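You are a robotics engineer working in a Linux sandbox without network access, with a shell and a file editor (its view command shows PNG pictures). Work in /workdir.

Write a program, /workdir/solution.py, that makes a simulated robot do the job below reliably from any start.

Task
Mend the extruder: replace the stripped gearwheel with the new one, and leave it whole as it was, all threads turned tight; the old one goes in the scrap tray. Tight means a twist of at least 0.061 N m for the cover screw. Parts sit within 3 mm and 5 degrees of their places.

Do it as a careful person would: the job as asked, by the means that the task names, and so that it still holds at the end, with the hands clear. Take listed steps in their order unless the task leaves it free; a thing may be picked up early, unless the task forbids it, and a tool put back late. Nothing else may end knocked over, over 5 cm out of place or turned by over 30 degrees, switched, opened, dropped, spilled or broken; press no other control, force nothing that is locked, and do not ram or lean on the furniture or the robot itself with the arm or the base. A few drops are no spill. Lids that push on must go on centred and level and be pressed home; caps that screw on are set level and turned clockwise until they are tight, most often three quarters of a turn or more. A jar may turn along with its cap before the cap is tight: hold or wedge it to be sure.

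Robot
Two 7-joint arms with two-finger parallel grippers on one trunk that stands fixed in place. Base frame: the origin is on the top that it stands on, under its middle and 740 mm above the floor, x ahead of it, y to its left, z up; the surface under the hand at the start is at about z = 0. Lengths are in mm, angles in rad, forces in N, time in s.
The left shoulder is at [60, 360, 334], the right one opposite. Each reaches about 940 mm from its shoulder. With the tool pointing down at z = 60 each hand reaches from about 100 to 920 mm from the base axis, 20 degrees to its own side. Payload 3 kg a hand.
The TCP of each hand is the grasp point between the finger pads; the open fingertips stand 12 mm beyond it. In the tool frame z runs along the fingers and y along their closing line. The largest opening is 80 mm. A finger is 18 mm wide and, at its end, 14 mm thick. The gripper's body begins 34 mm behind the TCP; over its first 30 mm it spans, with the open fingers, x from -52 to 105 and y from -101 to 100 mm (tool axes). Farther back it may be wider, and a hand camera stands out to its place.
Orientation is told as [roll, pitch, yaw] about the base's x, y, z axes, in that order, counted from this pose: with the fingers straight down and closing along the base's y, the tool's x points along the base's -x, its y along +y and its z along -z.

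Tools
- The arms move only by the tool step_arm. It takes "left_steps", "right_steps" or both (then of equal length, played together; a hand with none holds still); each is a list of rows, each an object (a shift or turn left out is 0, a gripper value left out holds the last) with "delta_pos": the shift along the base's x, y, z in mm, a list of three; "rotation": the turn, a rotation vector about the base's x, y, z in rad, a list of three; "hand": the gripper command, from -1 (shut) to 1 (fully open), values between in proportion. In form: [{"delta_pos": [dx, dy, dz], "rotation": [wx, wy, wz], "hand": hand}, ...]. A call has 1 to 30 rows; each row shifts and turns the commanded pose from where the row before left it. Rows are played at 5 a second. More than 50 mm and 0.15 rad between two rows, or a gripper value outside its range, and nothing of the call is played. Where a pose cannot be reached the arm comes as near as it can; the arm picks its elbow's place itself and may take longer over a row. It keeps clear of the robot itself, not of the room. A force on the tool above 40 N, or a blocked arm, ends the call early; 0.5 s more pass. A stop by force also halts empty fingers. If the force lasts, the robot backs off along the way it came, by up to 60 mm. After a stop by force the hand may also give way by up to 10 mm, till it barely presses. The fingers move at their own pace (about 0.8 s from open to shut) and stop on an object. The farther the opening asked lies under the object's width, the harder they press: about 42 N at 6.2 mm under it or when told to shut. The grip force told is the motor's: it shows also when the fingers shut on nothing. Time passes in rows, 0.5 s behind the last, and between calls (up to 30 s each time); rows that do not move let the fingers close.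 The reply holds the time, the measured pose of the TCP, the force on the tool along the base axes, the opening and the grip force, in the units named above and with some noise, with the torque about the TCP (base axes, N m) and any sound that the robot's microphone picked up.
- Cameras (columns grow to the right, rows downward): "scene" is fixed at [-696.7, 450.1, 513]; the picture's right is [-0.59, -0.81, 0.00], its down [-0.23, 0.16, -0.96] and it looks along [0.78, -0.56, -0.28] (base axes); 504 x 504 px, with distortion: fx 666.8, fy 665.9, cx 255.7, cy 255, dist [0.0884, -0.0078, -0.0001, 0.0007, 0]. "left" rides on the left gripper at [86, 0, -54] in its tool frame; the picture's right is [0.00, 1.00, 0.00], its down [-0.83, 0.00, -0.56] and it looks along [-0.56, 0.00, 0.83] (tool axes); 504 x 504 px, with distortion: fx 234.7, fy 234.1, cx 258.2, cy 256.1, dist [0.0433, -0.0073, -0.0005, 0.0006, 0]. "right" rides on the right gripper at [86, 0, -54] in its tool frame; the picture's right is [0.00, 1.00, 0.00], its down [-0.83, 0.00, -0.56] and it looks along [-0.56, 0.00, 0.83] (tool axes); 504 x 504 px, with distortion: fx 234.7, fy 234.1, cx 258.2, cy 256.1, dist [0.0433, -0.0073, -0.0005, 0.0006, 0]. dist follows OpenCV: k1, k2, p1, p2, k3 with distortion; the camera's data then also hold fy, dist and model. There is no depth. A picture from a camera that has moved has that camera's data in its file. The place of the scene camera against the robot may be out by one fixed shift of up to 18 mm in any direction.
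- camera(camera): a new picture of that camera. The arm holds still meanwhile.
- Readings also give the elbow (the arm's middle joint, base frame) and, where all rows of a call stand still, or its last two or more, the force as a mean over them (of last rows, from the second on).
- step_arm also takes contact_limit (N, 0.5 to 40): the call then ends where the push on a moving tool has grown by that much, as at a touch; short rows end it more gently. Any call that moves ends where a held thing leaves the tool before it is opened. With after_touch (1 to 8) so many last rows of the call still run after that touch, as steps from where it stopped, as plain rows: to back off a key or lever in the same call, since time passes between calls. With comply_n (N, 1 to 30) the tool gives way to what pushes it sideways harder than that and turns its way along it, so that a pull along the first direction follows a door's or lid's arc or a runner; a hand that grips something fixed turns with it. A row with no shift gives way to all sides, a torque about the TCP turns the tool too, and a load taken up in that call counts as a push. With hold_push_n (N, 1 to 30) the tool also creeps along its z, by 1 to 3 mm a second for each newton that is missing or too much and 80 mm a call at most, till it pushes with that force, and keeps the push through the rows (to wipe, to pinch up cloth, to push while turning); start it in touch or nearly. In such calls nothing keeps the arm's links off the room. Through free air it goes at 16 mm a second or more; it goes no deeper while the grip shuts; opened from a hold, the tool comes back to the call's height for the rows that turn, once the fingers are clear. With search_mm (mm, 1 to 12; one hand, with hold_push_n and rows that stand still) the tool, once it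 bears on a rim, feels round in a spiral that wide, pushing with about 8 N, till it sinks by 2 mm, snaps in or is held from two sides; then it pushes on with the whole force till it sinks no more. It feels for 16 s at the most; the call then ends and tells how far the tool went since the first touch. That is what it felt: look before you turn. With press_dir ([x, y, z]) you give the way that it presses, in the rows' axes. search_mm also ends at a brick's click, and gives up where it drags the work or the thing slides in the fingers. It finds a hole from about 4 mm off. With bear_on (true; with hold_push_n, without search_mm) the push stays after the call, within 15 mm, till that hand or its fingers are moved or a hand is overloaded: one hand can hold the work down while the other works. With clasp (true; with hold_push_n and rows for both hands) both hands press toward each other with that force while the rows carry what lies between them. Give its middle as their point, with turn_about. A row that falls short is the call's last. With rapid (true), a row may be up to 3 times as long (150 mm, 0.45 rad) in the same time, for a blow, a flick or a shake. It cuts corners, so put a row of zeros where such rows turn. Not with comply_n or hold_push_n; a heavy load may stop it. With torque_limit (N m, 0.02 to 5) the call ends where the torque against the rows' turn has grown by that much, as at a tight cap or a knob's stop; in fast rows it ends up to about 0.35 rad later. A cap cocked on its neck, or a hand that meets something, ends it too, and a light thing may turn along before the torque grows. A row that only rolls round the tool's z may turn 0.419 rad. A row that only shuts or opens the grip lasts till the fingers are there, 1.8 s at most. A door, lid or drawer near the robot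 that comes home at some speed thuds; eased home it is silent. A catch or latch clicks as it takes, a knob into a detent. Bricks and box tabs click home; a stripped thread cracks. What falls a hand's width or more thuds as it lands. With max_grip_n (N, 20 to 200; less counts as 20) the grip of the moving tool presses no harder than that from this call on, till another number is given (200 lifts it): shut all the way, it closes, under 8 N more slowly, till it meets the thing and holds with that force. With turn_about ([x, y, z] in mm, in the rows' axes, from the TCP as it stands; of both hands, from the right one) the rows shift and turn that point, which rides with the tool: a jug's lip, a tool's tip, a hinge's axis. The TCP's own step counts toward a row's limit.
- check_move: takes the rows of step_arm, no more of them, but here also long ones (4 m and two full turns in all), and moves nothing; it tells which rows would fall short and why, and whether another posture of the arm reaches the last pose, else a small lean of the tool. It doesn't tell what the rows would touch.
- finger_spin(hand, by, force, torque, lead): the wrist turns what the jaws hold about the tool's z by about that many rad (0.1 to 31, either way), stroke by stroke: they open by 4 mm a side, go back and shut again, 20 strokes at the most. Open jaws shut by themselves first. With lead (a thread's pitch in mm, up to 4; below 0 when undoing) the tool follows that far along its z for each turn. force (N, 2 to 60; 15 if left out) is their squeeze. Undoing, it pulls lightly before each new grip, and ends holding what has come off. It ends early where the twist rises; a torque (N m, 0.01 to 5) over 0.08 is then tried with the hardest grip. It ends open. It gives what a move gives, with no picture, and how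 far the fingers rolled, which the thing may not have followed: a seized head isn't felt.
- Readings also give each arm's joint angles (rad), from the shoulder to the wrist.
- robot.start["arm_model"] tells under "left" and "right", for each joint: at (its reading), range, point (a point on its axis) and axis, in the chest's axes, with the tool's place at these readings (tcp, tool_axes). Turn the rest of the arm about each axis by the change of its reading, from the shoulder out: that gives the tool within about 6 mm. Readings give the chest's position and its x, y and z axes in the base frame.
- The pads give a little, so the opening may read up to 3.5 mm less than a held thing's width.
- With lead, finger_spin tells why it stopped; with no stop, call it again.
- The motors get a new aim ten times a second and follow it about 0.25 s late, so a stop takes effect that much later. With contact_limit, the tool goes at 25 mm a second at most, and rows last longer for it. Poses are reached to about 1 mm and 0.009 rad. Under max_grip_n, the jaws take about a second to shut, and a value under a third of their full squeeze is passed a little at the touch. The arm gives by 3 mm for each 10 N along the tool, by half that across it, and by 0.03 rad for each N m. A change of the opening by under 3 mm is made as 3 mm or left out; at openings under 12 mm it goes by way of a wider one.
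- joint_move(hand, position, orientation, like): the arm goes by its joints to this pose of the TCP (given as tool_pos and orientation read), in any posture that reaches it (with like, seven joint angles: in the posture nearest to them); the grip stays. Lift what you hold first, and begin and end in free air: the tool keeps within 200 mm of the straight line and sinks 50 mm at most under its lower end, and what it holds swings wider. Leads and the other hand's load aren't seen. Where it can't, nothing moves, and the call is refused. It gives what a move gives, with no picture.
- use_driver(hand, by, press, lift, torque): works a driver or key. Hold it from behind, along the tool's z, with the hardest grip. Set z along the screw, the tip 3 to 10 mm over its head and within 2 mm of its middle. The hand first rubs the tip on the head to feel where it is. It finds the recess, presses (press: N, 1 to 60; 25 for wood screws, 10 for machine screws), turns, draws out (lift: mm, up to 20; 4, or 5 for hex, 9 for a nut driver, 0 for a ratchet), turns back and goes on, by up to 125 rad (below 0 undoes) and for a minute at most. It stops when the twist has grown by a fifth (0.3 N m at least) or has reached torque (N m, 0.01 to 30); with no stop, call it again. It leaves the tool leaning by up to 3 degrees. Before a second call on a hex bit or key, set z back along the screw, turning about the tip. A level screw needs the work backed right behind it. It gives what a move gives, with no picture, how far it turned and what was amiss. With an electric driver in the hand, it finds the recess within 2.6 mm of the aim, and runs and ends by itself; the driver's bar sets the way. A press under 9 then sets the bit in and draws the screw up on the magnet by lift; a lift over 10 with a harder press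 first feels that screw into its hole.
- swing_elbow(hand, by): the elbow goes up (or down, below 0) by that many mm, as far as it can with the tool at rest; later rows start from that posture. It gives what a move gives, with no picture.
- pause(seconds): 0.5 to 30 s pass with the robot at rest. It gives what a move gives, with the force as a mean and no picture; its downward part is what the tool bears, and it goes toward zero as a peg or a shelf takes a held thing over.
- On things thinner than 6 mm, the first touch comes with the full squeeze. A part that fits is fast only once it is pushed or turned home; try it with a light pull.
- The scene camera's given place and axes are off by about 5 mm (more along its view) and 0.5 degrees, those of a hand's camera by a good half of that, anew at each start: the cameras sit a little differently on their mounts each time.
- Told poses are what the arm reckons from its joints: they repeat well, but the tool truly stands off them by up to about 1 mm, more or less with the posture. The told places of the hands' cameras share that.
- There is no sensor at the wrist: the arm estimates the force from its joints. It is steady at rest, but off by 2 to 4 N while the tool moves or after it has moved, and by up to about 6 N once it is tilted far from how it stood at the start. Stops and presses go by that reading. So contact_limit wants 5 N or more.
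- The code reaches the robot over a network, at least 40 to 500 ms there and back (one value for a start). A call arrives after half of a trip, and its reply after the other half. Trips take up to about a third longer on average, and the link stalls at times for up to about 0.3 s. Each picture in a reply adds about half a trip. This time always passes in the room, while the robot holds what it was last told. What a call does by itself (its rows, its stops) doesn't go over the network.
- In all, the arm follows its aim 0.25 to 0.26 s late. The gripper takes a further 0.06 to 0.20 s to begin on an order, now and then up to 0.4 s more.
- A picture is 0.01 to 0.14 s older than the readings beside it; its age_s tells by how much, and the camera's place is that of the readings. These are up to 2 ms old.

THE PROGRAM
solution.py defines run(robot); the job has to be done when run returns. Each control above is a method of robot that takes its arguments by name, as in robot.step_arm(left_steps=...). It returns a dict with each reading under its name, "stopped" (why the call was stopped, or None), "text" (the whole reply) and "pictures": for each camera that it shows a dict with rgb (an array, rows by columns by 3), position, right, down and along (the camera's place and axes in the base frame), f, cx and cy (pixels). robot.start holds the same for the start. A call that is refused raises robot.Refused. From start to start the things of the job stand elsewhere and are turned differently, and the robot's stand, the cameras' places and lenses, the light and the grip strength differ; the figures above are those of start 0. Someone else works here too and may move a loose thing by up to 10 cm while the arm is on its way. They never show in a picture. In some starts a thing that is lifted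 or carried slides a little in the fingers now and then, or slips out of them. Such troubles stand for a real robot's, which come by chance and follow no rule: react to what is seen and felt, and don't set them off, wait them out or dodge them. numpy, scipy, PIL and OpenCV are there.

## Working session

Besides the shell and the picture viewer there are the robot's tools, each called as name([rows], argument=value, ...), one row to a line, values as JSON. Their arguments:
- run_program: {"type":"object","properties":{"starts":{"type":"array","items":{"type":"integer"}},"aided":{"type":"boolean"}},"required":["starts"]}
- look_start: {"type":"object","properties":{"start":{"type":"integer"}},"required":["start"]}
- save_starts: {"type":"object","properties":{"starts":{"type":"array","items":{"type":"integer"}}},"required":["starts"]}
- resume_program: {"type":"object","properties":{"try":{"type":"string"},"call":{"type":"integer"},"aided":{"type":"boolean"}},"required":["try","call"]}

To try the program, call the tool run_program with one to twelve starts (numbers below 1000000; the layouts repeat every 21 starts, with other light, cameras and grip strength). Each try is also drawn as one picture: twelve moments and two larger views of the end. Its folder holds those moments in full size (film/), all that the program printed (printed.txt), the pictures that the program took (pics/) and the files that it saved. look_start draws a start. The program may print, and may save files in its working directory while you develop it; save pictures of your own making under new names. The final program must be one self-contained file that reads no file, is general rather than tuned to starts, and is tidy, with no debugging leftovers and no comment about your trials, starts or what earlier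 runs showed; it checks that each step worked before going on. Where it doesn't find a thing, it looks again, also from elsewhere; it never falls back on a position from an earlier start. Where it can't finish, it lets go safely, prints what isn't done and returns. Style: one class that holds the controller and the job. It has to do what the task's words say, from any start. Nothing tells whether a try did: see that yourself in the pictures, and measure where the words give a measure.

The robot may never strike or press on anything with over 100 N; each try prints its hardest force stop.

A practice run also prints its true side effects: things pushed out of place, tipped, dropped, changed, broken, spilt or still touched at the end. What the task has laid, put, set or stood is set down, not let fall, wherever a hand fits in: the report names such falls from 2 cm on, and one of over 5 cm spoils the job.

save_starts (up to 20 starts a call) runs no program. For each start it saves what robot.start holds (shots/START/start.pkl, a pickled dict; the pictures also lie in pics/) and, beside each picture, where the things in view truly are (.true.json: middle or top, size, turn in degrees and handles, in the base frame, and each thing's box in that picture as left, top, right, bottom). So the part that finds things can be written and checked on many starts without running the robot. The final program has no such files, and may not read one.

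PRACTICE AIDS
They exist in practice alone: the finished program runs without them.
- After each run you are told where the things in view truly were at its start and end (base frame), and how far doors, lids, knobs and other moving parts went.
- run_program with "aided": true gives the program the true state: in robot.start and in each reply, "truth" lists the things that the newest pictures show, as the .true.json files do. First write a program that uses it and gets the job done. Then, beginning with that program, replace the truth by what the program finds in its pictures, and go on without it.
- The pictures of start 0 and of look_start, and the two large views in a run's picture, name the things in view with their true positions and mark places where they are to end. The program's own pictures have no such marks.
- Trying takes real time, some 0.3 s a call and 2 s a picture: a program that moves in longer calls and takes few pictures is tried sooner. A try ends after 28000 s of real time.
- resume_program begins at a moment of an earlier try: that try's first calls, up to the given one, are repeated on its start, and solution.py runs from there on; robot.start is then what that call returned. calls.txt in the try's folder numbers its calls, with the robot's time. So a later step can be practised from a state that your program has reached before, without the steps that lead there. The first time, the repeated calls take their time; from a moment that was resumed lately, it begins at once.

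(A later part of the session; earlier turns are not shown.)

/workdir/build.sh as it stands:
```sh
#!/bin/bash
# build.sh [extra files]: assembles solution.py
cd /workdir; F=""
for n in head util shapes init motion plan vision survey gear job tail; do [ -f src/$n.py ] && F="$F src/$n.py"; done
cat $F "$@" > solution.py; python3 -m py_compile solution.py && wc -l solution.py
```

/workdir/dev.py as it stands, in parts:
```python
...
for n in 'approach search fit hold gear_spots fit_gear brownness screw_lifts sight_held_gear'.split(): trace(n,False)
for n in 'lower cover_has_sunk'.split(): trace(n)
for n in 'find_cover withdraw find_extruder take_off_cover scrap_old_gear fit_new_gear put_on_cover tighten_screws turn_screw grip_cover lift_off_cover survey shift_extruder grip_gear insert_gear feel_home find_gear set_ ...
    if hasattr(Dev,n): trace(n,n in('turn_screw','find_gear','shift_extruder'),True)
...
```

```bash
cd /workdir && sed -n 331,790p src/job.py; cat src/tail.py; cat x1.py
```

```text
        offset, turn, tilt = options.T
        lines = turned(turn)[:, :, 1] @ axes.T
        poses = hand_poses(origin - 4 * axes[:, 2] + offset[:, None] * axes[:, 0], np.arctan2(-lines[:, 0], lines[:, 1]), tilt)
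        poses[:, 2] = np.maximum(poses[:, 2] + 4 - COVER_GRIP, 1.2) + finger_depth(tilt)
        return poses

    def grip_cover(self, also_at=None):
        """Take the cover by its edges, so that it can be set level, here or at a second place. Tells whether the hand has it."""
        axes = self.cover[1]
        level, tilts = axes[2, 2] > UPRIGHT, np.arange(-0.4, 0.75, 0.1)
        ways = [(1, 40, grid([0, -8, 8], [0, np.pi], tilts)), (0, 70, grid([0], [-np.pi / 2, np.pi / 2], tilts))]
        for across, size, options in sorted(ways, key=lambda way: max(abs(axes[2, way[0]]), 0.25)):
            if abs(axes[2, across]) > 0.72:
                continue
            self.set_opening(min(size + 16, 80))
            grasps = self.cover_grasps(self.cover, options)
            needed = options[:, 2] - np.arctan2(turned(grasps[:, 3])[:, :, 0] @ axes[:, 2], axes[2, 2])
            costs = (np.abs(options) @ [0.3, 0, 15 if level else 3] + 25 * (np.abs(needed - 0.15) - 0.45).clip(0)
                     + 12 * (self.clearance(grasps, ["cover", "screws"], SHOULDER_ANGLES) < 1.5))
            room = np.inf
            if also_at is not None and level:
                room = self.clearance(self.cover_grasps(also_at, options), ON_COVER, SHOULDER_ANGLES)
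            pose = self.approach(grasps, costs, 28, ["cover", "screws", "base plate", "tray"], room)
            if pose is None:
                continue
            place = self.confirm(cover_edges(self.lifts), self.cover) if level else self.cover
            if place is None:
                return False
            self.note_cover(place)
            pose = self.cover_grasps(place, options)[length(grasps - pose).argmin()]
            self.move(raised(pose, 25), step=5)
            left = self.lower(pose)
            if 1.5 < left < 8.5:  # a finger stands on something beside the cover
                self.move(raised(self.aim, 1.5))
            if left < 8.5 and self.hold(self.squared(place, across), COVER_POINTS, (size - 4, size + 5)):
                del self.obstacles["cover"], self.obstacles["screws"]
                return True
            self.failed.append(pose)
            self.release()
        return False

    def squared(self, place, across):
        """The place of a thing once the fingers have centred it and set this axis of it along their closing line."""
        (origin, axes), line = place, self.measured_frame()[:, 1]
        turn = Rotation.from_rotvec(np.cross(axes[:, across], line) * np.sign(axes[:, across] @ line))
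        return origin - (origin - self.measured()[:3]) @ line * line, turn.as_matrix() @ axes

    def see_held_cover(self):
        """Measure how the cover sits in the fingers, and tell by how much it has sunk in them.

        A large slide is believed only if it fits far better than a small one.
        """
        pictures, (origin, axes) = [self.picture()], self.held_place()
        near, near_seen = self.fit(pictures, COVER.edges, (origin, axes), [1, 1, 0.4, 0.02, 0.02, 0.01], 6)
        slid, slid_seen = max((self.fit(pictures, COVER.edges, (origin - drop * UP, axes), [3, 3, 3, 0.08, 0.08, 0.03], 11)
                               for drop in ((0, 6, 12) if near_seen[0] < 0.55 else (0,))), key=lambda fit: fit[1][0])
        if slid_seen[0] > max(near_seen[0] + 0.12, 0.35):
            self.note_held(slid)
        elif near_seen[0] > 0.15:
            self.note_held(near)
        return origin[2] - self.held_place()[0][2]

    def seat_cover(self):
        """From just above the extruder, put the held cover on and let go. Tells whether it went on; if not, it stays held."""
        pose = self.poses_to_set(self.extruder[0], heading(self.extruder[1]))[0]
        self.move(raised(pose, 20), step=5)
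        if not self.feel_home(pose, 5, (1.0, 0.9), 14):
            self.move(raised(pose, 28), step=6)
            return False
        self.lifts = np.full(2, SCREW_TRAVEL)
        self.note_cover(self.extruder)
        self.release(pose[2] + 32 - self.aim[2])
        return True

    def make_reachable(self):
        """Where the arm cannot work on both screws, shift the extruder a little, clear of the things round it."""
        origin, axes = self.extruder
        yaws = np.arange(-4.8, 0.4, 0.2)

        def room(shift):
            return min(np.median(self.robot_clearance(hand_poses(np.tile(self.screw_grip(index) + shift, (len(yaws), 1)), yaws, 0),
                                                      SHOULDER_ANGLES)) for index in (0, 1))

        if room(0) < 10:
            plate = box_surface((-65, 65, -50, 50, -76, -75), 10) @ axes.T + origin
            others = [self.obstacles[name] for name in self.obstacles if name not in ON_COVER + ["base plate"]]
            shifts = [shift for shift in grid(np.arange(-36, 37, 4), np.arange(-36, 37, 4), [0]) if length(shift) < 40 and all(
                box_distance((plate + shift - centre) @ axes, half).min() > rounding + 4 for centre, axes, half, rounding in others)]
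            self.shift_extruder((origin + max(shifts, key=room, default=0), axes))

    def shift_extruder(self, place):
        """Carry the closed extruder by its cover, just above the bench, till it stands at this place."""
        for _ in range(3):
            off, turn = place[0] - self.extruder[0], wrap(heading(place[1]) - heading(self.extruder[1]))
            if length(off) < 2.5 and abs(turn) < 0.07 or length(off) > 48:
                return
            if self.grip_cover(place):
                pose = np.r_[place[0] + turned(turn) @ (self.aim[:3] - self.cover[0]), self.aim[3] + turn, self.aim[4]]
                self.play([*between(self.aim, raised(self.aim, 7), 2), *between(raised(self.aim, 7), raised(pose, 7), 4)])
                self.move(np.r_[self.aim[:2], pose[2], self.aim[3:]], step=1)
                origin, axes = self.held_place()
                self.note_closed((np.r_[origin[:2], COVER_TOP], turned(heading(axes))))
                self.release()
            self.see_closed_extruder()

    def lift_off_cover(self):
        """Take the cover off the extruder. Tells whether it came away alone and well held; if not, it is put back."""
        if not self.grip_cover():
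            self.see_closed_extruder()
            require(self.grip_cover(), "the cover could not be gripped")
        pose, (origin, axes) = self.aim, self.extruder
        stuck = self.move(raised(pose, 12), step=1.2, contact_limit=13) or self.move(raised(pose, 28), step=6)
        if not stuck:
            sunk = self.see_held_cover()
            pictures = [self.past_load(self.picture())]
            stayed, came = (self.fit(pictures, OPEN_EXTRUDER.edges, (origin + lift * UP, axes), [3, 3, 0, 0, 0, 0.03], 9)[1][0]
                            for lift in (0, 28))
            stuck = came > max(stayed + 0.1, 0.35)
        if stuck and not self.lost_load():
            self.lower(pose)
            self.note_cover(self.extruder)
            self.release()
            return False
        self.lifts = np.zeros(2)
        return self.lost_load() or not (sunk > COVER_SLIDE and self.seat_cover())

    def see_cover(self, place):
        """Look from two sides for the loose cover about this place, and note how it lies. Tells whether it is there."""
        self.note_cover(place)
        origin, axes = place
        if axes[2, 2] > 0.9:
            pictures = [self.look_at(origin), self.look_at(origin, self.other_side(), 0.1)]
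        else:
            facing = (np.arctan2(-axes[1, 2], -axes[0, 2]) + 5.3) % (2 * np.pi) - 5.3
            pictures = [self.look_at(origin, facing + aside, tilt) for aside, tilt in ((-0.4, 0.2), (0.4, -0.2))]
        place, seen = self.fit_either_way(pictures, COVER.edges, place, LOOSE, 12)
        if seen.mean() > 0.6:
            self.note_cover(place)
        return seen.mean() > 0.6

    def find_cover(self):
        """Find the loose cover where it was set down, or else wherever it has got to."""
        if self.see_cover(self.cover):
            return
        for poses in (OVERVIEWS, OVERVIEWS + MORE_OVERVIEWS):
            self.survey(poses)
            for height in (COVER_LEGS + 2, COVER_TOP + 5, 35, 62):
                place = self.search(self.overviews, COVER, height, LOOSE)
                if place is not None and self.see_cover(place):
                    return
        require(False, "the cover was not found with its top showing")

    def pick_up_cover(self, also_at=None):
        """Fetch the loose cover; where it sinks in the fingers, set it down and take it anew.

        Tells whether it lay level and is held deep, as it must be to be put on.
        """
        for _ in range(6):
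            self.find_cover()
            if not self.grip_cover(also_at):
                continue
            pose, (origin, axes) = self.aim, self.cover
            self.move(raised(pose, 28), step=6)
            if self.see_held_cover() < COVER_SLIDE and not self.lost_load():
                return axes[2, 2] > UPRIGHT and origin[2] - pose[2] + finger_depth(pose[4]) > COVER_GRIP - COVER_SLIDE
            if not self.lost_load():
                self.lower(pose)
            self.note_cover(self.cover)
            self.release()
        require(False, "the cover could not be picked up")

    def lay_cover_aside(self):
        """Set the held cover down on a free spot; if it slips out of the fingers, fetch it again."""
        for _ in range(4):
            place = self.set_aside((70, 60), self.see_held_cover)
            if place is not None:
                return self.note_cover((np.r_[place[0][:2], COVER_LEGS], turned(heading(place[1]))))
            origin, axes = self.held_place()
            self.release(15)
            over_body = box_distance((origin - self.extruder[0]) @ self.extruder[1] * [1, 1, 0], np.array([30, 18, 1])) < 0
            self.note_cover((np.r_[origin[:2], COVER_TOP + 3 if over_body else COVER_LEGS], turned(heading(axes))))
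            self.pick_up_cover()
        require(False, "the cover kept slipping out of the fingers")

    def take_off_cover(self):
        for _ in range(4):
            self.undo_screws()
            self.survey()
            self.first_overviews = self.overviews
            self.note_gear(NEW, (np.r_[self.gear_spots(None)[0][:2], 0], np.eye(3)))
            if self.lift_off_cover():
                break
        else:
            require(False, "the cover did not come off")
        self.lay_cover_aside()

    def put_on_cover(self):
        for _ in range(5):
            self.see_open_extruder(OPEN_EXTRUDER)
            origin, axes = self.extruder
            if self.pick_up_cover(self.extruder) and self.approach(self.poses_to_set(origin, heading(axes)), 0, 28, ON_COVER) is not None:
                self.see_held_cover()
                if self.seat_cover():
                    del self.obstacles[NEW], self.obstacles[NEW + " shaft"]
                    return
            self.lay_cover_aside()
            self.fit_new_gear()
        require(False, "the cover did not go on")

    # ------------------------------------------------------------------ the gearwheels

    def see_open_extruder(self, shape):
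        require(self.look_for(shape, self.extruder, self.note_extruder, 0.5), "the open extruder is no longer to be found")

    def gear_spots(self, last_seen):
        """Points at which the pictures of the bench suggest a gearwheel, the likeliest first."""
        colours, shown = self.bench_maps(self.overviews, lambda image: np.ptp(blurred(image, 1.5), axis=2) / (image.mean(2) + 15), 15.0)
        score = self.roundness(self.overviews) - (mean_where(colours, shown) - 0.3).clip(0, 0.3)
        if last_seen is not None:
            score += 6 * self.changes(self.first_overviews, self.overviews).clip(0, 0.1) - length(BENCH - last_seen[:2]) / 1000
        points = np.dstack([BENCH, np.full(BENCH.shape[:2], DISC_MIDDLE)])
        for name in {"cover", "red driver socket", "blue driver socket", "leaflet", "body"} & set(self.obstacles):
            centre, axes, half, rounding = self.obstacles[name]
            score[box_distance((points - centre) @ axes, half) < rounding + 6] = -1
        return [np.r_[spot, DISC_MIDDLE] for spot in peaks(score, -0.9, 7)]

    def see_gear(self, name, point):
        """Look from above and aslant for this gearwheel near the point, and note its place. Tells whether it is there."""
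        pictures = []
        for side in (None, self.other_side()):
            pictures += [self.look_at(point, side, 0.6), self.look_at(point, tilt=-0.1)]
            place, score = self.gear_near(pictures, point)
            if not GEAR_HINT < score < GEAR_PLAIN:
                break
        least = GEAR_SEEN - 0.12 * self.is_seated(place)
        if score < least or (self.brownness(pictures, place) > 0.19) != (name == OLD):
            return False
        self.note_gear(name, place)
        self.gear_pictures = pictures
        return True

    def find_gear(self, name):
        """Find a gearwheel where it was seen last, or else wherever it has got to."""
        origin, axes = self.gears[name]
        last_seen = origin + DISC_MIDDLE * axes[:, 2]
        if name in self.obstacles and self.see_gear(name, last_seen):
            return
        for poses in [OVERVIEWS, OVERVIEWS + MORE_OVERVIEWS] * 2:
            self.survey(poses)
            spots = self.gear_spots(last_seen)
            spots.insert(2, self.seat() + 15 * UP)
            for point in spots:
                self.note_gear(name, (point - DISC_MIDDLE * UP, np.eye(3)))
                if self.see_gear(name, point):
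                    return
        require(False, f"the {name} was not found")

    def gear_grasps(self, place, options):
        """Hand poses for the rim of a gearwheel, from rows of yaw, tilt and offset ahead of the hand."""
        origin, axes = place
        yaw, tilt, offset = options.T
        if axes[2, 2] > UPRIGHT:
            height = 8.5 - 2.5 * np.abs(tilt).clip(0, 0.6) + finger_depth(tilt) - DISC_MIDDLE
            reach = (5 * np.sin(tilt) + offset)[:, None] * turned(yaw)[:, :, 0] + height[:, None] * UP
            return hand_poses(origin + DISC_MIDDLE * axes[:, 2] + reach, yaw, tilt)
        poses = hand_poses(origin + DISC_MIDDLE * axes[:, 2] + 8 * turned(yaw, tilt)[:, :, 2], yaw, tilt)
        poses[:, 2] = np.maximum(poses[:, 2], origin[2] + (GEAR_POINTS @ axes[2]).min() + 2 + finger_depth(tilt))
        return poses

    def grip_gear(self, name):
        """Take a gearwheel by its rim and lift it, so that it can be stood upright. Tells whether the hand has it."""
        origin, axes = place = self.gears[name]
        self.set_opening(GEAR_OPENING if axes[2, 2] > UPRIGHT else GEAR_OPENING + 6)
        tilts, close_to = np.arange(-0.5, 0.85, 0.1), [name, name + " shaft", "body", "shaft"]
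        if axes[2, 2] > UPRIGHT:
            options = grid(np.arange(-5.4, 0.8, 0.1), tilts, [0, -4, 4])
            at_seat = self.clearance(self.gear_grasps((self.seat(), np.eye(3)), options[::3]), close_to, SHOULDER_ANGLES)
            unfit = np.tile(np.repeat(at_seat.reshape(-1, len(tilts)).max(0) < 4, 3), len(options) // (3 * len(tilts)))
            costs = np.abs(options) @ [0, 10, 0.6] + 30 * unfit
        else:
            options = grid(heading(axes) + np.arange(40) * np.pi / 20, tilts, [0])
            aside = options[:, 0] - heading(axes)
            needed = options[:, 1] - np.arccos(axes[2, 2]) * np.sign(np.cos(aside))
            costs = (3 * np.abs(options[:, 1]) + 15 * np.abs(np.sin(aside))
                     + np.where(np.abs(np.sin(aside)) < 0.35, 25 * (np.abs(needed - 0.15) - 0.45).clip(0), 60))
        grasps = self.gear_grasps(place, options)
        pose = self.approach(grasps, costs, 28, close_to)
        if pose is None:
            return False
        picture = self.picture()
        middle, level = origin + DISC_MIDDLE * axes[:, 2], axes[2, 2] > 0.996
        axis = UP if level else axes[:, 2]
        if self.fit_gear([picture], middle, axis, [1, 1, 0, 0, 0, 0])[1] < GEAR_HINT:
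            return False
        (origin, axes), _ = self.fit_gear(self.gear_pictures + [picture], middle, axis, [1, 1, 1] + [0 if level else 0.05] * 3)
        pose = self.gear_grasps((origin, axes), options[None, length(grasps - pose).argmin()])[0]
        left = self.lower(pose)
        hand = turned(self.measured()[3])
        middle = origin + DISC_MIDDLE * axes[:, 2]
        middle -= (middle - self.measured()[:3]) @ hand[:, 1] * hand[:, 1]
        if abs(axes[:, 2] @ hand[:, 1]) < 0.35:  # the fingers set it square
            axes = turned(heading(hand), np.arctan2(axes[:, 2] @ hand[:, 0], axes[2, 2]))
        if left > 2.5 or not self.hold((middle - DISC_MIDDLE * axes[:, 2], axes), GEAR_POINTS, (18, 35)):
            self.failed.append(pose)
            self.release()
            return False
        del self.obstacles[name], self.obstacles[name + " shaft"]
        self.first_sight = self.sight_held_gear()
        self.gripped = self.held
        self.move(raised(self.aim, 10), step=3, contact_limit=12)
        self.move(raised(pose, 38 if origin[2] > 30 else 24), step=6)
        return True

    def sight_held_gear(self):
        """Where the disc's middle shows in the tool frame, as x and z, how far the axis leans there, and the score."""
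        origin, axes = self.held_place()
        (origin, axes), score = self.fit_gear([self.picture()], origin + DISC_MIDDLE * axes[:, 2], axes[:, 2],
                                              [2.5, 0.4, 2.5, 0, 0.15, 0], self.measured_frame())
        middle, axis = np.array([origin + DISC_MIDDLE * axes[:, 2] - self.measured()[:3], axes[:, 2]]) @ self.measured_frame()
        return np.array([middle[0], middle[2], np.arctan2(-axis[0], -axis[2]), score])

    def see_held_gear(self):
        """Check whether the gearwheel has slid in the fingers since they shut, and allow for it. Tells whether it has."""
        sight = self.sight_held_gear()
        x, z, lean, _ = sight - self.first_sight
        if min(sight[3], self.first_sight[3]) < GEAR_SEEN or abs(0.57 * x + 0.82 * z) < 0.9 and abs(wrap(lean)) < 0.07:
            return False
        origin, axes = self.gripped
        middle, axes = origin + DISC_MIDDLE * axes[:, 2] + [x, 0, z], turned(0.0, lean) @ axes
        frame = self.measured_frame()
        self.note_held((self.measured()[:3] + frame @ (middle - DISC_MIDDLE * axes[:, 2]), frame @ axes))
        return True

    def let_go_of_gear(self, name):
        """After a gearwheel has left the fingers by itself: note about where, and get the hand clear."""
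        self.gears[name] = self.held_place()
        self.release(10)

    def in_tray(self, name):
        middle = (self.obstacles[name][0] - self.tray[0]) @ self.tray[1]
        return box_distance(middle + 10 * UP, np.array([44, 37, 10])) < 0

    def put_in_tray(self):
        """Set the held gearwheel down in the middle of the scrap tray."""
        for _ in range(3):
            headings = heading(self.tray[1]) + np.arange(0, 2 * np.pi, 0.2)
            spots = np.tile(self.tray[0] - TRAY_DEPTH * UP, (len(headings), 1))
            pose = self.approach(self.poses_to_rest(spots, headings), 0, 50, ["tray"])
            if self.lost_load():
                return self.let_go_of_gear(OLD)
            place = None if pose is None else self.confirm(TRAY.edges, self.tray)
            if place is not None:
                self.see_held_gear()
                origin, axes = self.held_place()
                self.lower(self.poses_to_rest(place[0][None] - TRAY_DEPTH * UP, heading(axes))[0], 6, 10)
                self.note_gear(OLD, self.held_place())
                return self.release(45)
            self.look_for(TRAY, self.tray, self.note_tray)
        require(False, "the scrap tray could not be reached")

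    def scrap_old_gear(self):
        self.see_open_extruder(OPEN_EXTRUDER)
        self.note_gear(OLD, (self.seat(), np.eye(3)))
        for _ in range(7):
            self.find_gear(OLD)
            if self.in_tray(OLD):
                return
            if self.grip_gear(OLD):
                self.put_in_tray()
        require(False, "the stripped gearwheel did not get into the tray")

    def insert_gear(self):
        """Put the held gearwheel's stub into the bush. Tells whether it went home; the hand still holds it."""
        headings = np.arange(0, 2 * np.pi, 0.1)
        poses = self.poses_to_set(np.tile(self.seat(), (len(headings), 1)), headings)
        costs = np.abs(poses[:, 3] + np.pi / 2)
        for _ in range(3):
            pose = self.approach(poses, costs, 38, ["body", "shaft"])
            if pose is None:
                return False
            place = self.confirm(EMPTY_EXTRUDER.edges, self.extruder)
            if place is not None:
                break
            costs += 10 * (np.abs(poses[:, 3] - pose[3]) < 1)
        else:
            return False
        self.note_extruder(place)
        slid = self.see_held_gear()
        pose = self.poses_to_set(self.seat(), heading(self.held_place()[1]))[0]
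        self.move(raised(pose, 34), step=5)
        if self.feel_home(pose, 7, (1.4 if slid else 0.9, 0.7), 10):
            return True
        self.move(raised(pose, 38), step=6)
        return False

    def fit_new_gear(self):
        for _ in range(12):
            self.see_open_extruder(OPEN_EXTRUDER if self.is_seated(self.gears[NEW]) else EMPTY_EXTRUDER)
            self.find_gear(NEW)
            if self.is_seated(self.gears[NEW]):
                return
            upright = self.gears[NEW][1][2, 2] > UPRIGHT
            if not self.grip_gear(NEW):
                continue
            if upright and self.insert_gear():
                self.note_gear(NEW, self.held_place())
                self.release(38)
            elif self.lost_load() or (place := self.set_aside((50, 50), self.see_held_gear)) is None:
                self.let_go_of_gear(NEW)
            else:
                self.note_gear(NEW, place)
        require(False, "the new gearwheel did not go in")

    def is_seated(self, place):
        return length(place[0] - self.seat()) < 3.5 and place[1][2, 2] > 0.99

    # ------------------------------------------------------------------ the job

    def prepare(self):
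        lift = (450 - self.state["right_tool_pos"][2]) / 6
        self.call("step_arm", right_steps=[{"delta_pos": [0, 0, lift]}] * 6)
        self.move(np.r_[self.aim[:2], 380, self.aim[3:]])
        require(any(self.park_right_arm(angle) for angle in SHOULDER_ANGLES), "the right arm could not be parked")
        self.find_extruder()
        self.home = self.extruder
        self.make_reachable()

    def withdraw(self):
        """Set down whatever is still in the hand, and take the hand clear."""
        if self.held is not None:
            with contextlib.suppress(RuntimeError):
                self.set_aside((70, 60), lambda: None)
        if self.held is not None:
            if not self.lost_load():
                self.lower(raised(self.aim, 12 - self.aim[2]))
            self.release()
        if not self.travel(np.r_[OPEN_AIR, self.aim[3], 0]):
            self.move(raised(self.aim, 40), contact_limit=10)

    def run(self):
        steps = [("finding the extruder", self.prepare), ("taking off the cover", self.take_off_cover),
                 ("scrapping the stripped gearwheel", self.scrap_old_gear), ("fitting the new gearwheel", self.fit_new_gear),
                 ("putting on the cover", self.put_on_cover), ("tightening the screws", self.tighten_screws),
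                 ("setting the extruder back in its place", lambda: self.shift_extruder(self.home))]
        try:
            while steps:
                steps[0][1]()
                steps.pop(0)
            print("The extruder is mended.")
        except (RuntimeError, self.robot.Refused) as trouble:
            print(f"Stopped, as {trouble}. Not done: {', '.join(name for name, _ in steps)}.")
        finally:
            self.withdraw()


def run(robot):
    ExtruderRepair(robot).run()
def run(robot):
    x=Dev(Spy(robot)); rs=np.random.default_rng(int(abs(robot.start['left_tool_pos'][1])*10+robot.start['left_gripper_width']*10))
    def drop(frac):
        # carry toward a free spot, and open the fingers on the way
        spots,headings,costs=x.free_spots((70,60),x.aim)
        goal=raised(x.poses_to_rest(spots[:1],headings[:1])[0],24); goal[3]=x.aim[3]
        way=x.route(goal) or [goal]; poses=np.array(x.paced(way)); k=max(1,int(frac*len(poses)))
        x.play(poses[:k]); w=x.last_opening
        x.call('step_arm',left_steps=[{'hand':w/40-1}]); x.call('pause',seconds=1); x.call('step_arm',left_steps=[{'hand':-1}]) if 0 else None
        log('DROP from',x.aim); x.held_width=999; x.picture()
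    try:
        x.prepare()
        if x.extruder[0][1]>-180:
            x.undo_screws(); x.survey(); x.first_overviews=x.overviews
            x.note_gear(NEW,(np.r_[x.gear_spots(None)[0][:2],0],np.eye(3))); x.lift_off_cover()
            for frac in ([0.0,0.9,0.7,0.5,0.3] if x.extruder[0][0]>230 else [0.8,0.6,0.1,0.4,0.2]):
                drop(frac); x.lay_cover_aside(); x.pick_up_cover(x.extruder)
                x.approach(x.poses_to_set(x.extruder[0],heading(x.extruder[1])),0,28,ON_COVER)
        else:
            x.survey(); x.first_overviews=x.overviews
            x.note_gear(NEW,(np.r_[x.gear_spots(None)[0][:2],0],np.eye(3)))
            drops=0
            for _ in range(14):
                x.find_gear(NEW); up=x.gears[NEW][1][2,2]>UPRIGHT
                if up and drops==4: break
                if not x.grip_gear(NEW): continue
                if up:
                    to=x.aim+np.r_[unit(x.extruder[0][:2]-x.aim[:2])*rs.uniform(10,50),rs.uniform(25,60),0,0]
                    x.travel(to); x.move(x.aim+[0,0,0,0,rs.uniform(-.3,.3)])
                    x.call('step_arm',left_steps=[{'hand':37/40-1}]); x.call('pause',seconds=1); log('DROP from',x.aim); drops+=1
                    x.let_go_of_gear(NEW)
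                elif (place:=x.set_aside((50,50),x.see_held_gear)) is None: x.let_go_of_gear(NEW)
                else: x.note_gear(NEW,place)
    except Exception: log(traceback.format_exc())
    log('END',x.robot.n,x.robot.t)
```

```bash
cd /workdir && sed -i "s/for n in 'lower cover_has_sunk'.split()/for n in 'lower see_held_cover'.split()/" dev.py && sed -i "s/'find_cover withdraw/'find_cover pick_up_cover seat_cover see_cover withdraw/" dev.py && ./build.sh dev.py && cat dg.py v.sh ed.py
```

```text
1682 solution.py
import sys,re,glob
for f in sorted(glob.glob(f'runs/{sys.argv[1]}*/log.txt')):
    out=[]
    for l in open(f):
        l=re.sub(r'\[\d\.\d -?\d\.\d+\]','',l).strip()
        if m:=re.match(r'> (\w+) call \d+ t=(\d+)\S* ?(.*)',l):
            n=m[1]
            if n in('take_off_cover','scrap_old_gear','fit_new_gear','put_on_cover','tighten_screws','withdraw'): out.append(f'\n  {n}@{m[2]}')
            elif n=='turn_screw': out.append('ts'+m[3])
            elif n!='find_extruder': out.append(n.replace('_gear','').replace('_cover','C'))
        elif l.startswith('!'):
            if 'touch' in l: out.append('t'+re.findall(r', ([-\d.]+)\] \[',l)[-1])
            elif 'torque grew' in l: out.append('TQ')
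            elif 'check_move' in l: out.append('ref')
            else: out.append('{'+l[l.find('{')+1:][:90]+'}')
        elif m:=re.match(r'fit +=.*\[([\d.,]+)\]\) *(cpu.*)?$',l):
            v=[float(u) for u in m[1].split(',')]
            if len(v)==1 and v[0]<0.6: out.append(f'weak{v[0]}')
        elif m:=re.match(r'fit_gear +=.*> ([-\d.]+)\)',l):
            if float(m[1])<1.55: out.append('g'+m[1])
        elif m:=re.match(r'screw_lifts += (.*)',l): out.append(m[1].replace('-0.0','0'))
        elif m:=re.match(r'(\w+) += (False|None)',l):
            if m[1]!='turn_screw': out.append(m[1]+'='+m[2])
        elif re.match(r'DROP|Stopped|The ex|\w*Error|END',l): out.append(l[:160])
    print(f[5:-8],' '.join(out))
#!/bin/bash
# v.sh run from-pattern [to-pattern] : compact log view
sed -n "/$2/,${3:+/$3/}${3:-\$}p" runs/$1/log.txt 2>/dev/null | head -0
if [ -z "$3" ]; then sed -n "/$2/,\$p" runs/$1/log.txt; else sed -n "/$2/,/$3/p" runs/$1/log.txt; fi | grep -v -E "^ +File|\^\^|~~~|try: |^ *approach  = \[|around |raise Runtime|Traceback" | sed -e 's/\[0.0,0.0,\(-\?[0-9.]*\)\]/\1/g; s/^ *//; s/ call [0-9]*//; s/  */ /g; s/-0\.0\b/0/g; s/\b0\.0\b/0/g' | cut -c1-${W:-170}
import sys
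def rep(f,a,b,n=1):
    p=f'src/{f}.py'; s=open(p).read()
    assert s.count(a)==n,(f,a[:60],s.count(a))
    open(p,'w').write(s.replace(a,b))
def method(f,name,new):
    """replace a whole method"""
    import re
    p=f'src/{f}.py'; s=open(p).read()
    m=re.search(r'^    def '+name+r'\(.*?(?=^    def |^    @|^    # ---|\Z)',s,re.S|re.M); assert m,name
    tail='\n\n' if m.end()<len(s) else '\n'
    open(p,'w').write(s[:m.start()]+(new.strip('\n')+tail if new.strip() else '')+s[m.end():])
```

run_program(starts=[58,73,44,63], aided=true)

```text
start 58: the program ran to its end; ended at 786 s after 491 calls; force stops 0; side effects: none; picture: runs/038_start58/film.png
truly, at the start (base frame, mm): gearwheel middle [251.0, -416.0, 16.0], turned -156.0 degrees; extruder cover middle [253.0, -305.0, 70.0], turned -90.0 degrees; cover screw middle [253.0, -278.0, 75.0], turned -90.0 degrees; cover screw middle [253.0, -332.0, 75.0], turned -90.0 degrees; stripped gearwheel middle [253.0, -310.0, 62.0], turned -90.0 degrees; scrap top [248.0, -155.0, 4.0], turned -90.0 degrees; blue hex driver middle [363.0, -10.0, 83.0], turned -90.0 degrees; extruder leaflet middle [503.0, -312.0, 133.0], turned -102.0 degrees; red hex driver middle [183.0, -527.0, 78.0], turned -97.0 degrees; extruder body middle [253.0, -305.0, 37.0], turned -90.0 degrees; print head leaflet middle [532.0, 235.0, 133.0], turned -90.0 degrees; fan grille middle [258.0, 5.0, 16.0], turned -90.0 degrees; scrap tray middle [248.0, -155.0, 13.0], turned -90.0 degrees; tool stand middle [155.0, -477.0, 23.0], turned -97.0 degrees
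truly, at the end (base frame, mm): gearwheel middle [253.0, -310.0, 62.0], turned -25.0 degrees; extruder cover middle [253.0, -306.0, 70.0], turned -90.0 degrees; cover screw middle [253.0, -278.0, 75.0], turned 129.0 degrees; cover screw middle [253.0, -332.0, 75.0], turned 131.0 degrees; stripped gearwheel middle [248.0, -155.0, 20.0], turned 127.0 degrees; scrap top [248.0, -155.0, 4.0], turned -90.0 degrees; blue hex driver middle [363.0, -10.0, 83.0], turned -90.0 degrees; fan grille middle [258.0, 5.0, 16.0], turned -90.0 degrees; scrap tray middle [248.0, -155.0, 13.0], turned -90.0 degrees; extruder body middle [253.0, -305.0, 37.0], turned -90.0 degrees; extruder leaflet middle [503.0, -312.0, 133.0], turned -102.0 degrees; print head board middle [308.0, 235.0, 26.0], turned -90.0 degrees
truly, parts that move: brown mailer left inner wall turns from 90 (shut) to 0 (open) degrees: 0 at the start, 0 to 0 on the way, 0 at the end; brown mailer left wall top turns from 90 (shut) to 0 (open) degrees: 0 at the start, 0 to 0 on the way, 0 at the end; brown mailer left lid wing turns from 90 (shut) to 0 (open) degrees: 0 at the start, 0 to 0 on the way, 0 at the end; brown mailer left outer wall turns from 90 (shut) to 0 (open) degrees: 0 at the start, 0 to 0 on the way, 0 at the end

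start 73: the program ran to its end; ended at 649 s after 379 calls; force stops 0; side effects: none; picture: runs/038_start73/film.png
truly, at the start (base frame, mm): gearwheel middle [119.0, -107.0, 16.0], turned -108.0 degrees; extruder cover middle [253.0, -205.0, 70.0], turned -90.0 degrees; scrap top [248.0, -55.0, 4.0], turned -90.0 degrees; extruder leaflet middle [475.0, -227.0, 133.0], turned -101.0 degrees; red hex driver middle [238.0, -429.0, 78.0], turned -101.0 degrees; blue hex driver middle [363.0, 90.0, 83.0], turned -90.0 degrees; mailer leaflet middle [554.0, -760.0, 133.0], turned -90.0 degrees; purple knob middle [225.0, -551.0, 10.0], turned -75.0 degrees; brown mailer left lid wing middle [276.0, -652.0, 2.0], turned to 0.0 degrees (shut 90.0, open 0.0); brown mailer tuck flap middle [360.0, -760.0, 2.0], turned to -0.0 degrees (shut 90.0, open 0.0); tool stand middle [214.0, -378.0, 23.0], turned -101.0 degrees; brown mailer lid middle [275.0, -760.0, 2.0], turned to -0.0 degrees (shut 90.0, open 0.0)
truly, at the end (base frame, mm): gearwheel middle [254.0, -209.0, 62.0], turned -121.0 degrees; extruder cover middle [254.0, -204.0, 70.0], turned -93.0 degrees; cover screw middle [255.0, -177.0, 75.0], turned 145.0 degrees; cover screw middle [253.0, -231.0, 75.0], turned -147.0 degrees; stripped gearwheel middle [248.0, -56.0, 20.0], turned 114.0 degrees; scrap top [248.0, -55.0, 4.0], turned -90.0 degrees; blue hex driver middle [363.0, 90.0, 83.0], turned -90.0 degrees; scrap tray middle [248.0, -55.0, 13.0], turned -90.0 degrees; extruder body middle [254.0, -204.0, 37.0], turned -93.0 degrees; fan grille middle [258.0, 105.0, 16.0], turned -90.0 degrees; extruder leaflet middle [475.0, -227.0, 133.0], turned -101.0 degrees; cowl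 screw middle [253.0, 179.0, 17.0], turned -90.0 degrees; front cowl middle [345.0, 205.0, 15.0], turned -90.0 degrees; red hex driver middle [238.0, -429.0, 78.0], turned -101.0 degrees; tool stand middle [214.0, -378.0, 23.0], turned -101.0 degrees
truly, parts that move: brown mailer left lid wing turns from 90 (shut) to 0 (open) degrees: 0 at the start, 0 to 0 on the way, 0 at the end; brown mailer tuck flap turns from 90 (shut) to 0 (open) degrees: -0 at the start, -0 to -0 on the way, -0 at the end; brown mailer lid turns from 90 (shut) to 0 (open) degrees: -0 at the start, -0 to -0 on the way, -0 at the end; brown mailer left inner wall turns from 90 (shut) to 0 (open) degrees: 0 at the start, 0 to 0 on the way, 0 at the end; brown mailer front wall turns from 90 (shut) to 0 (open) degrees: 0 at the start, 0 to 0 on the way, 0 at the end; brown mailer right lid wing turns from 90 (shut) to 0 (open) degrees: 0 at the start, 0 to 0 on the way, 0 at the end; brown mailer left wall top turns from 90 (shut) to 0 (open) degrees: 0 at the start, 0 to 0 on the way, 0 at the end; brown mailer left back ear turns from 90 (shut) to 0 (open) degrees: 0 at the start, 0 to 0 on the way, 0 at the end

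start 44: the program ran to its end; ended at 839 s after 572 calls; force stops 0; side effects: none; picture: runs/038_start44/film.png
truly, at the start (base frame, mm): gearwheel middle [339.0, -247.0, 16.0], turned 176.0 degrees; extruder cover middle [253.0, -405.0, 70.0], turned -90.0 degrees; cover screw middle [253.0, -378.0, 75.0], turned -90.0 degrees; cover screw middle [253.0, -432.0, 75.0], turned -90.0 degrees; stripped gearwheel middle [253.0, -410.0, 62.0], turned -90.0 degrees; scrap top [248.0, -255.0, 4.0], turned -90.0 degrees; blue hex driver middle [363.0, -110.0, 83.0], turned -90.0 degrees; print head leaflet middle [532.0, 135.0, 133.0], turned -90.0 degrees; front cowl middle [345.0, 5.0, 15.0], turned -90.0 degrees; red hex driver middle [204.0, -612.0, 78.0], turned -70.0 degrees; brown mailer left inner wall middle [95.0, -768.0, 2.0], turned to 0.0 degrees (shut 90.0, open 0.0); brown mailer left wall top middle [95.0, -800.0, 2.0], turned to 0.0 degrees (shut 90.0, open 0.0); brown mailer left outer wall middle [95.0, -832.0, 2.0], turned to 0.0 degrees (shut 90.0, open 0.0); cowl screw middle [253.0, -21.0, 17.0], turned -90.0 degrees; brown mailer left front ear middle [6.0, -838.0, 2.0], turned to -0.0 degrees (shut 90.0, open 0.0); cowl screw middle [253.0, 21.0, 17.0], turned -90.0 degrees
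truly, at the end (base frame, mm): gearwheel middle [260.0, -380.0, 62.0], turned 101.0 degrees; extruder cover middle [261.0, -376.0, 70.0], turned -98.0 degrees; cover screw middle [265.0, -349.0, 75.0], turned 0.0 degrees; cover screw middle [257.0, -402.0, 75.0], turned 66.0 degrees; stripped gearwheel middle [249.0, -250.0, 20.0], turned 113.0 degrees; scrap top [249.0, -251.0, 4.0], turned -92.0 degrees; cowl screw middle [253.0, -21.0, 17.0], turned -90.0 degrees; fan grille middle [258.0, -95.0, 16.0], turned -90.0 degrees; cowl screw middle [253.0, 21.0, 17.0], turned -90.0 degrees; front cowl middle [345.0, 5.0, 15.0], turned -90.0 degrees; print head jig middle [308.0, 135.0, 33.0], turned -90.0 degrees; scrap tray middle [249.0, -251.0, 13.0], turned -92.0 degrees; print head board middle [308.0, 135.0, 26.0], turned -90.0 degrees; print head leaflet middle [532.0, 135.0, 133.0], turned -90.0 degrees; extruder body middle [261.0, -376.0, 37.0], turned -98.0 degrees
truly, parts that move: brown mailer left inner wall turns from 90 (shut) to 0 (open) degrees: 0 at the start, 0 to 0 on the way, 0 at the end; brown mailer left wall top turns from 90 (shut) to 0 (open) degrees: 0 at the start, 0 to 0 on the way, 0 at the end; brown mailer left outer wall turns from 90 (shut) to 0 (open) degrees: 0 at the start, 0 to 0 on the way, 0 at the end; brown mailer left front ear turns from 90 (shut) to 0 (open) degrees: -0 at the start, -0 to -0 on the way, -0 at the end

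start 63: the program ran to its end; ended at 867 s after 538 calls; force stops 0; side effects: none; picture: runs/038_start63/film.png
truly, at the start (base frame, mm): gearwheel middle [137.0, -228.0, 16.0], turned -177.0 degrees; extruder cover middle [253.0, -305.0, 70.0], turned -90.0 degrees; cover screw middle [253.0, -278.0, 75.0], turned -90.0 degrees; cover screw middle [253.0, -332.0, 75.0], turned -90.0 degrees; stripped gearwheel middle [253.0, -310.0, 62.0], turned -90.0 degrees; scrap top [248.0, -155.0, 4.0], turned -90.0 degrees; red hex driver middle [205.0, -515.0, 78.0], turned -78.0 degrees; extruder leaflet middle [467.0, -303.0, 133.0], turned -84.0 degrees; extruder body middle [253.0, -305.0, 37.0], turned -90.0 degrees; print head leaflet middle [532.0, 235.0, 133.0], turned -90.0 degrees; tool stand middle [163.0, -477.0, 23.0], turned -78.0 degrees; front cowl middle [345.0, 105.0, 15.0], turned -90.0 degrees; purple knob middle [225.0, -651.0, 10.0], turned -75.0 degrees; scrap tray middle [248.0, -155.0, 13.0], turned -90.0 degrees; fan grille middle [258.0, 5.0, 16.0], turned -90.0 degrees
truly, at the end (base frame, mm): gearwheel middle [253.0, -311.0, 62.0], turned -169.0 degrees; extruder cover middle [253.0, -306.0, 70.0], turned -90.0 degrees; cover screw middle [253.0, -279.0, 75.0], turned 85.0 degrees; cover screw middle [253.0, -333.0, 75.0], turned -86.0 degrees; stripped gearwheel middle [248.0, -155.0, 20.0], turned 127.0 degrees; scrap top [248.0, -155.0, 4.0], turned -90.0 degrees; fan grille middle [258.0, 5.0, 16.0], turned -90.0 degrees; scrap tray middle [248.0, -155.0, 13.0], turned -90.0 degrees; extruder body middle [253.0, -306.0, 37.0], turned -90.0 degrees; extruder leaflet middle [467.0, -303.0, 133.0],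 turned -84.0 degrees; print head board middle [308.0, 235.0, 26.0], turned -90.0 degrees
truly, parts that move: brown mailer left inner wall turns from 90 (shut) to 0 (open) degrees: 0 at the start, 0 to 0 on the way, 0 at the end; brown mailer left wall top turns from 90 (shut) to 0 (open) degrees: 0 at the start, 0 to 0 on the way, 0 at the end; brown mailer left back ear turns from 90 (shut) to 0 (open) degrees: 0 at the start, 0 to 0 on the way, 0 at the end; brown mailer left lid wing turns from 90 (shut) to 0 (open) degrees: 0 at the start, 0 to 0 on the way, 0 at the end; brown mailer left outer wall turns from 90 (shut) to 0 (open) degrees: 0 at the start, 0 to 0 on the way, 0 at the end
```

```bash
cd /workdir && python3 dg.py 038
```

```text
038_start44 survey survey shift_extruder gripC approach=None weak0.57 
  take_off_cover@89 ts(0 7.10) ref ref ref ref [4.2,-0.1] ts(1 7.10) weak0.53 [4.6,5.1] survey lift_offC gripC ref ref approach=None weak0.44 weak0.19 weak0.19 weak0.08 weak0.09 weak0.48 weak0.0 set_aside weak0.45 weak0.46 weak0.09 weak0.11 t13.3 
  scrap_old_gear@352 find grip put_in_tray t23.8 find 
  fit_new_gear@398 find grip insert feel_home t72.5 t73.5 t73.3 t74.5 t72.6 t73.5 t71.9 find 
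  put_on_cover@478 pick_upC findC seeC gripC approach=None weak0.5 weak0.5 weak0.5 weak0.11 weak0.19 weak0.19 weak0.09 weak0.12 seatC feel_home t75.3 t75.3 
  tighten_screws@513 ts(0 -6.50) [-0.3,4.1] ts(1 -6.50) weak0.48 [-0.2,-0.6] ts(1 -1.00) weak0.48 TQ ts(0 -1.00) TQ [-0.2,-0.4] shift_extruder gripC ref {'left hand out of reach, approached as far as the arm can': "row 6 (row 6: the arm would m} gripC {'left hand out of reach, approached as far as the arm can': "row 6 (row 6: the arm would m} gripC {'left hand out of reach, approached as far as the arm can': "row 6 (row 6: the arm would m} The extruder is mended. 
  withdraw@834 END 572 838.7
038_start58 survey 
  take_off_cover@41 ts(0 7.10) weak0.58 [4.7,0.5] ts(1 6.48) ref ref weak0.49 [4.3,4.2] survey lift_offC gripC weak0.29 weak0.29 weak0.05 weak0.17 weak0.57 weak0.0 set_aside weak0.24 weak0.24 weak0.16 weak0.12 t14.8 
  scrap_old_gear@320 find grip g1.10 put_in_tray t24.9 find 
  fit_new_gear@369 find grip insert ref feel_home t68.1 t68.1 find 
  put_on_cover@423 pick_upC findC seeC gripC weak0.22 weak0.24 weak0.14 weak0.13 weak0.24 weak0.23 weak0.08 weak0.16 seatC feel_home t79.8 t79.6 t77.5 
  tighten_screws@469 ts(0 -6.50) [0,4.3] ts(1 -6.50) ref [0.1,-0.1] ts(1 -1.00) TQ ts(0 -1.12) TQ [0.5,0.4] shift_extruder gripC The extruder is mended. 
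  withdraw@782 END 491 785.9
038_start63 survey 
  take_off_cover@39 ts(0 7.10) weak0.59 [5.6,1.3] ts(1 5.48) ref ref ref weak0.59 [4.8,4.7] survey lift_offC gripC weak0.28 weak0.27 weak0.09 weak0.16 weak0.0 set_aside weak0.37 weak0.37 weak0.3 weak0.17 t14.8 
  scrap_old_gear@301 find g1.32 g0.91 g0.64 g1.05 g1.46 grip g0.88 g1.22 g1.23 put_in_tray t25.6 find 
  fit_new_gear@371 find ref grip ref insert ref g1.38 feel_home t74.3 t67.8 t67.8 find g1.38 g1.02 g0.72 g0.94 g1.30 g0.79 g0.56 g0.99 
  put_on_cover@456 pick_upC findC seeC gripC weak0.16 weak0.24 weak0.55 weak0.56 t25.1 findC seeC gripC weak0.38 weak0.37 weak0.29 weak0.15 weak0.26 weak0.25 weak0.14 weak0.14 seatC feel_home t84.0 t80.2 t80.2 t80.5 t80.4 t84.8 t77.7 t77.7 
  tighten_screws@556 ts(0 -6.50) [0,4.5] ts(1 -6.50) ref [0.1,0.1] ts(1 -1.12) TQ ts(0 -1.12) TQ [0.6,0.8] shift_extruder gripC The extruder is mended. 
  withdraw@863 END 538 866.9
038_start73 survey 
  take_off_cover@38 ts(0 7.10) [4.5,0.4] ts(1 6.60) weak0.41 [4.3,4.3] survey lift_offC gripC weak0.0 set_aside weak0.49 weak0.49 weak0.2 weak0.16 t13.4 
  scrap_old_gear@262 find grip g1.54 put_in_tray t24.3 find 
  fit_new_gear@310 find grip insert feel_home t76.8 t70.5 t70.5 find g1.48 
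  put_on_cover@376 pick_upC findC seeC gripC weak0.41 weak0.42 weak0.42 weak0.12 seatC feel_home t76.4 t76.3 
  tighten_screws@412 ts(0 -6.50) [0.3,4.6] ts(1 -6.50) weak0.52 [0.5,0.1] ts(1 -1.12) TQ ts(0 -1.62) TQ [0.1,0.4] shift_extruder The extruder is mended. 
  withdraw@646 END 379 648.8
```

```bash
cd /workdir && W=260 ./v.sh 038_start44 'ts(1' | head -0; grep -n "shift_extruder" runs/038_start44/log.txt; awk '/> shift_extruder/{c++} c>=1' runs/038_start44/log.txt | sed -n '1,14p' | cut -c1-260; echo ....; awk '/> shift_extruder/{c++} c>=2' runs/038_start44/log.txt | cut -c1-330
```

```text
36:> shift_extruder call 42 t=61.2 (<[257.7,-376.7,78.3] [0.0,0.0,-90.1]>)
281:> shift_extruder call 527 t=783.5 (<[253.7,-404.7,78.3] [0.0,0.0,-90.1]>)
> shift_extruder call 42 t=61.2 (<[257.7,-376.7,78.3] [0.0,0.0,-90.1]>)
  > grip_cover call 42 t=61.2 
    approach  = None 
    approach  = [253.69,-404.72,75.8,-3.14,-0.0] 
    pic14 call 48 t=75.7 [253.0,-405.3,103.4,-3.14,0.0] w=79.9
    fit  = (<[253.5,-405.2,78.3] [0.0,0.0,-89.7]> [0.57]) 
    lower ([253.46,-405.21,75.8,-3.14,-0.0]) = -0.10 
    hold  = True 
  grip_cover  = True 
  approach  = [246.98,-375.8,136.35,-3.2,0.0] 
  pic15 call 58 t=89.0 [247.2,-375.4,136.6,-3.19,0.0] w=79.9 cov[257,-376,70]y-90t0 scr[257,-349,75]y-90t0 scr[257,-403,75]y-90t0 old[257,-381,62]y-90t0 bod[257,-376,37]y-90t0
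  fit  = (<[258.0,-376.2,78.3] [0.0,0.0,-89.8]> [0.64]) 
> take_off_cover call 58 t=89.0 
  > turn_screw call 58 t=89.0 (0 7.10)
....
> shift_extruder call 527 t=783.5 (<[253.7,-404.7,78.3] [0.0,0.0,-90.1]>)
  > grip_cover call 527 t=783.5 
    ! call 529 t=784.8 check_move {'left hand would fall short': "row 7 (row 7: the arm would meet the robot's body; short by 13.0 mm and 0.0 rad; no clear posture reaches the last pose from here; it does with the tool turned by [-0.2
    approach  = [263.05,-372.63,75.8,-4.88,-0.0] 
    pic59 call 532 t=789.2 [262.9,-373.3,104.1,-4.88,-0.0] w=55.9
    fit  = (<[262.2,-372.0,78.3] [0.0,0.0,-99.4]> [0.67]) 
    lower ([262.21,-372.04,75.8,-4.88,-0.0]) = 0.10 
    hold  = True 
  grip_cover  = True 
    ! call 536 t=795.3 step_arm {'left hand out of reach, approached as far as the arm can': "row 6 (row 6: the arm would meet the robot's body; short by 3.0 mm and 0.017 rad)"} [261.3, -374.4, 83.3] [1.7, 0.5, -9.1]
  approach  = [258.61,-352.73,133.13,-4.6,0.2] 
  pic60 call 542 t=803.4 [258.7,-352.9,133.6,-4.6,0.2] w=56.1 new[261,-380,62]y100t0 cov[261,-375,70]y-99t0 scr[266,-348,75]y-1t0 scr[257,-402,75]y65t0 old[249,-250,20]y113t0 bod[261,-375,37]y-99t0 tra[249,-251,13]y-92t0
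  fit  = (<[261.6,-374.9,78.3] [0.0,0.0,-98.6]> [0.8]) 
  > grip_cover call 542 t=803.4 
    approach  = [261.59,-374.94,75.8,-4.86,-0.0] 
    pic61 call 546 t=806.6 [261.9,-374.4,103.9,-4.87,0.0] w=56.1
    fit  = (<[261.5,-374.9,78.3] [0.0,0.0,-98.6]> [0.67]) 
    lower ([261.53,-374.87,75.8,-4.86,-0.0]) = -0.20 
    hold  = True 
  grip_cover  = True 
    ! call 550 t=812.3 step_arm {'left hand out of reach, approached as far as the arm can': "row 6 (row 6: the arm would meet the robot's body; short by 3.0 mm and 0.017 rad)"} [260.8, -376.0, 79.4] [1.7, -0.8, -9.1]
  approach  = [258.7,-353.45,133.13,-4.6,0.2] 
  pic62 call 556 t=819.0 [258.8,-353.2,136.4,-4.6,0.2] w=56.1 new[260,-380,62]y101t0 cov[261,-375,70]y-98t0 scr[265,-349,75]y0t0 scr[257,-402,75]y66t0 bod[261,-375,37]y-98t0
  fit  = (<[261.3,-375.5,78.3] [0.0,0.0,-98.2]> [0.8]) 
  > grip_cover call 556 t=819.0 
    approach  = [261.35,-375.53,75.8,-4.86,-0.0] 
    pic63 call 560 t=822.4 [261.6,-375.0,105.7,-4.85,-0.0] w=56.1
    fit  = (<[261.2,-374.8,78.3] [0.0,0.0,-98.1]> [0.66]) 
    lower ([261.16,-374.77,75.8,-4.85,-0.0]) = 1.20 
    hold  = True 
  grip_cover  = True 
    ! call 564 t=828.3 step_arm {'left hand out of reach, approached as far as the arm can': "row 6 (row 6: the arm would meet the robot's body; short by 4.0 mm and 0.017 rad)"} [260.8, -375.8, 81.0] [0.9, 0.1, -9.9]
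  approach  = [258.71,-353.69,133.13,-4.6,0.2] 
  pic64 call 570 t=834.9 [258.6,-354.3,136.5,-4.59,0.21] w=56.4 cov[261,-376,70]y-98t0 bod[261,-376,37]y-98t0
  fit  = (<[261.4,-375.5,78.3] [0.0,0.0,-98.1]> [0.82]) 
The extruder is mended.
> withdraw call 570 t=834.9 
mount [ 0.23  0.95 -1.36  0.23 -0.03  0.08]
END 572 838.7
```

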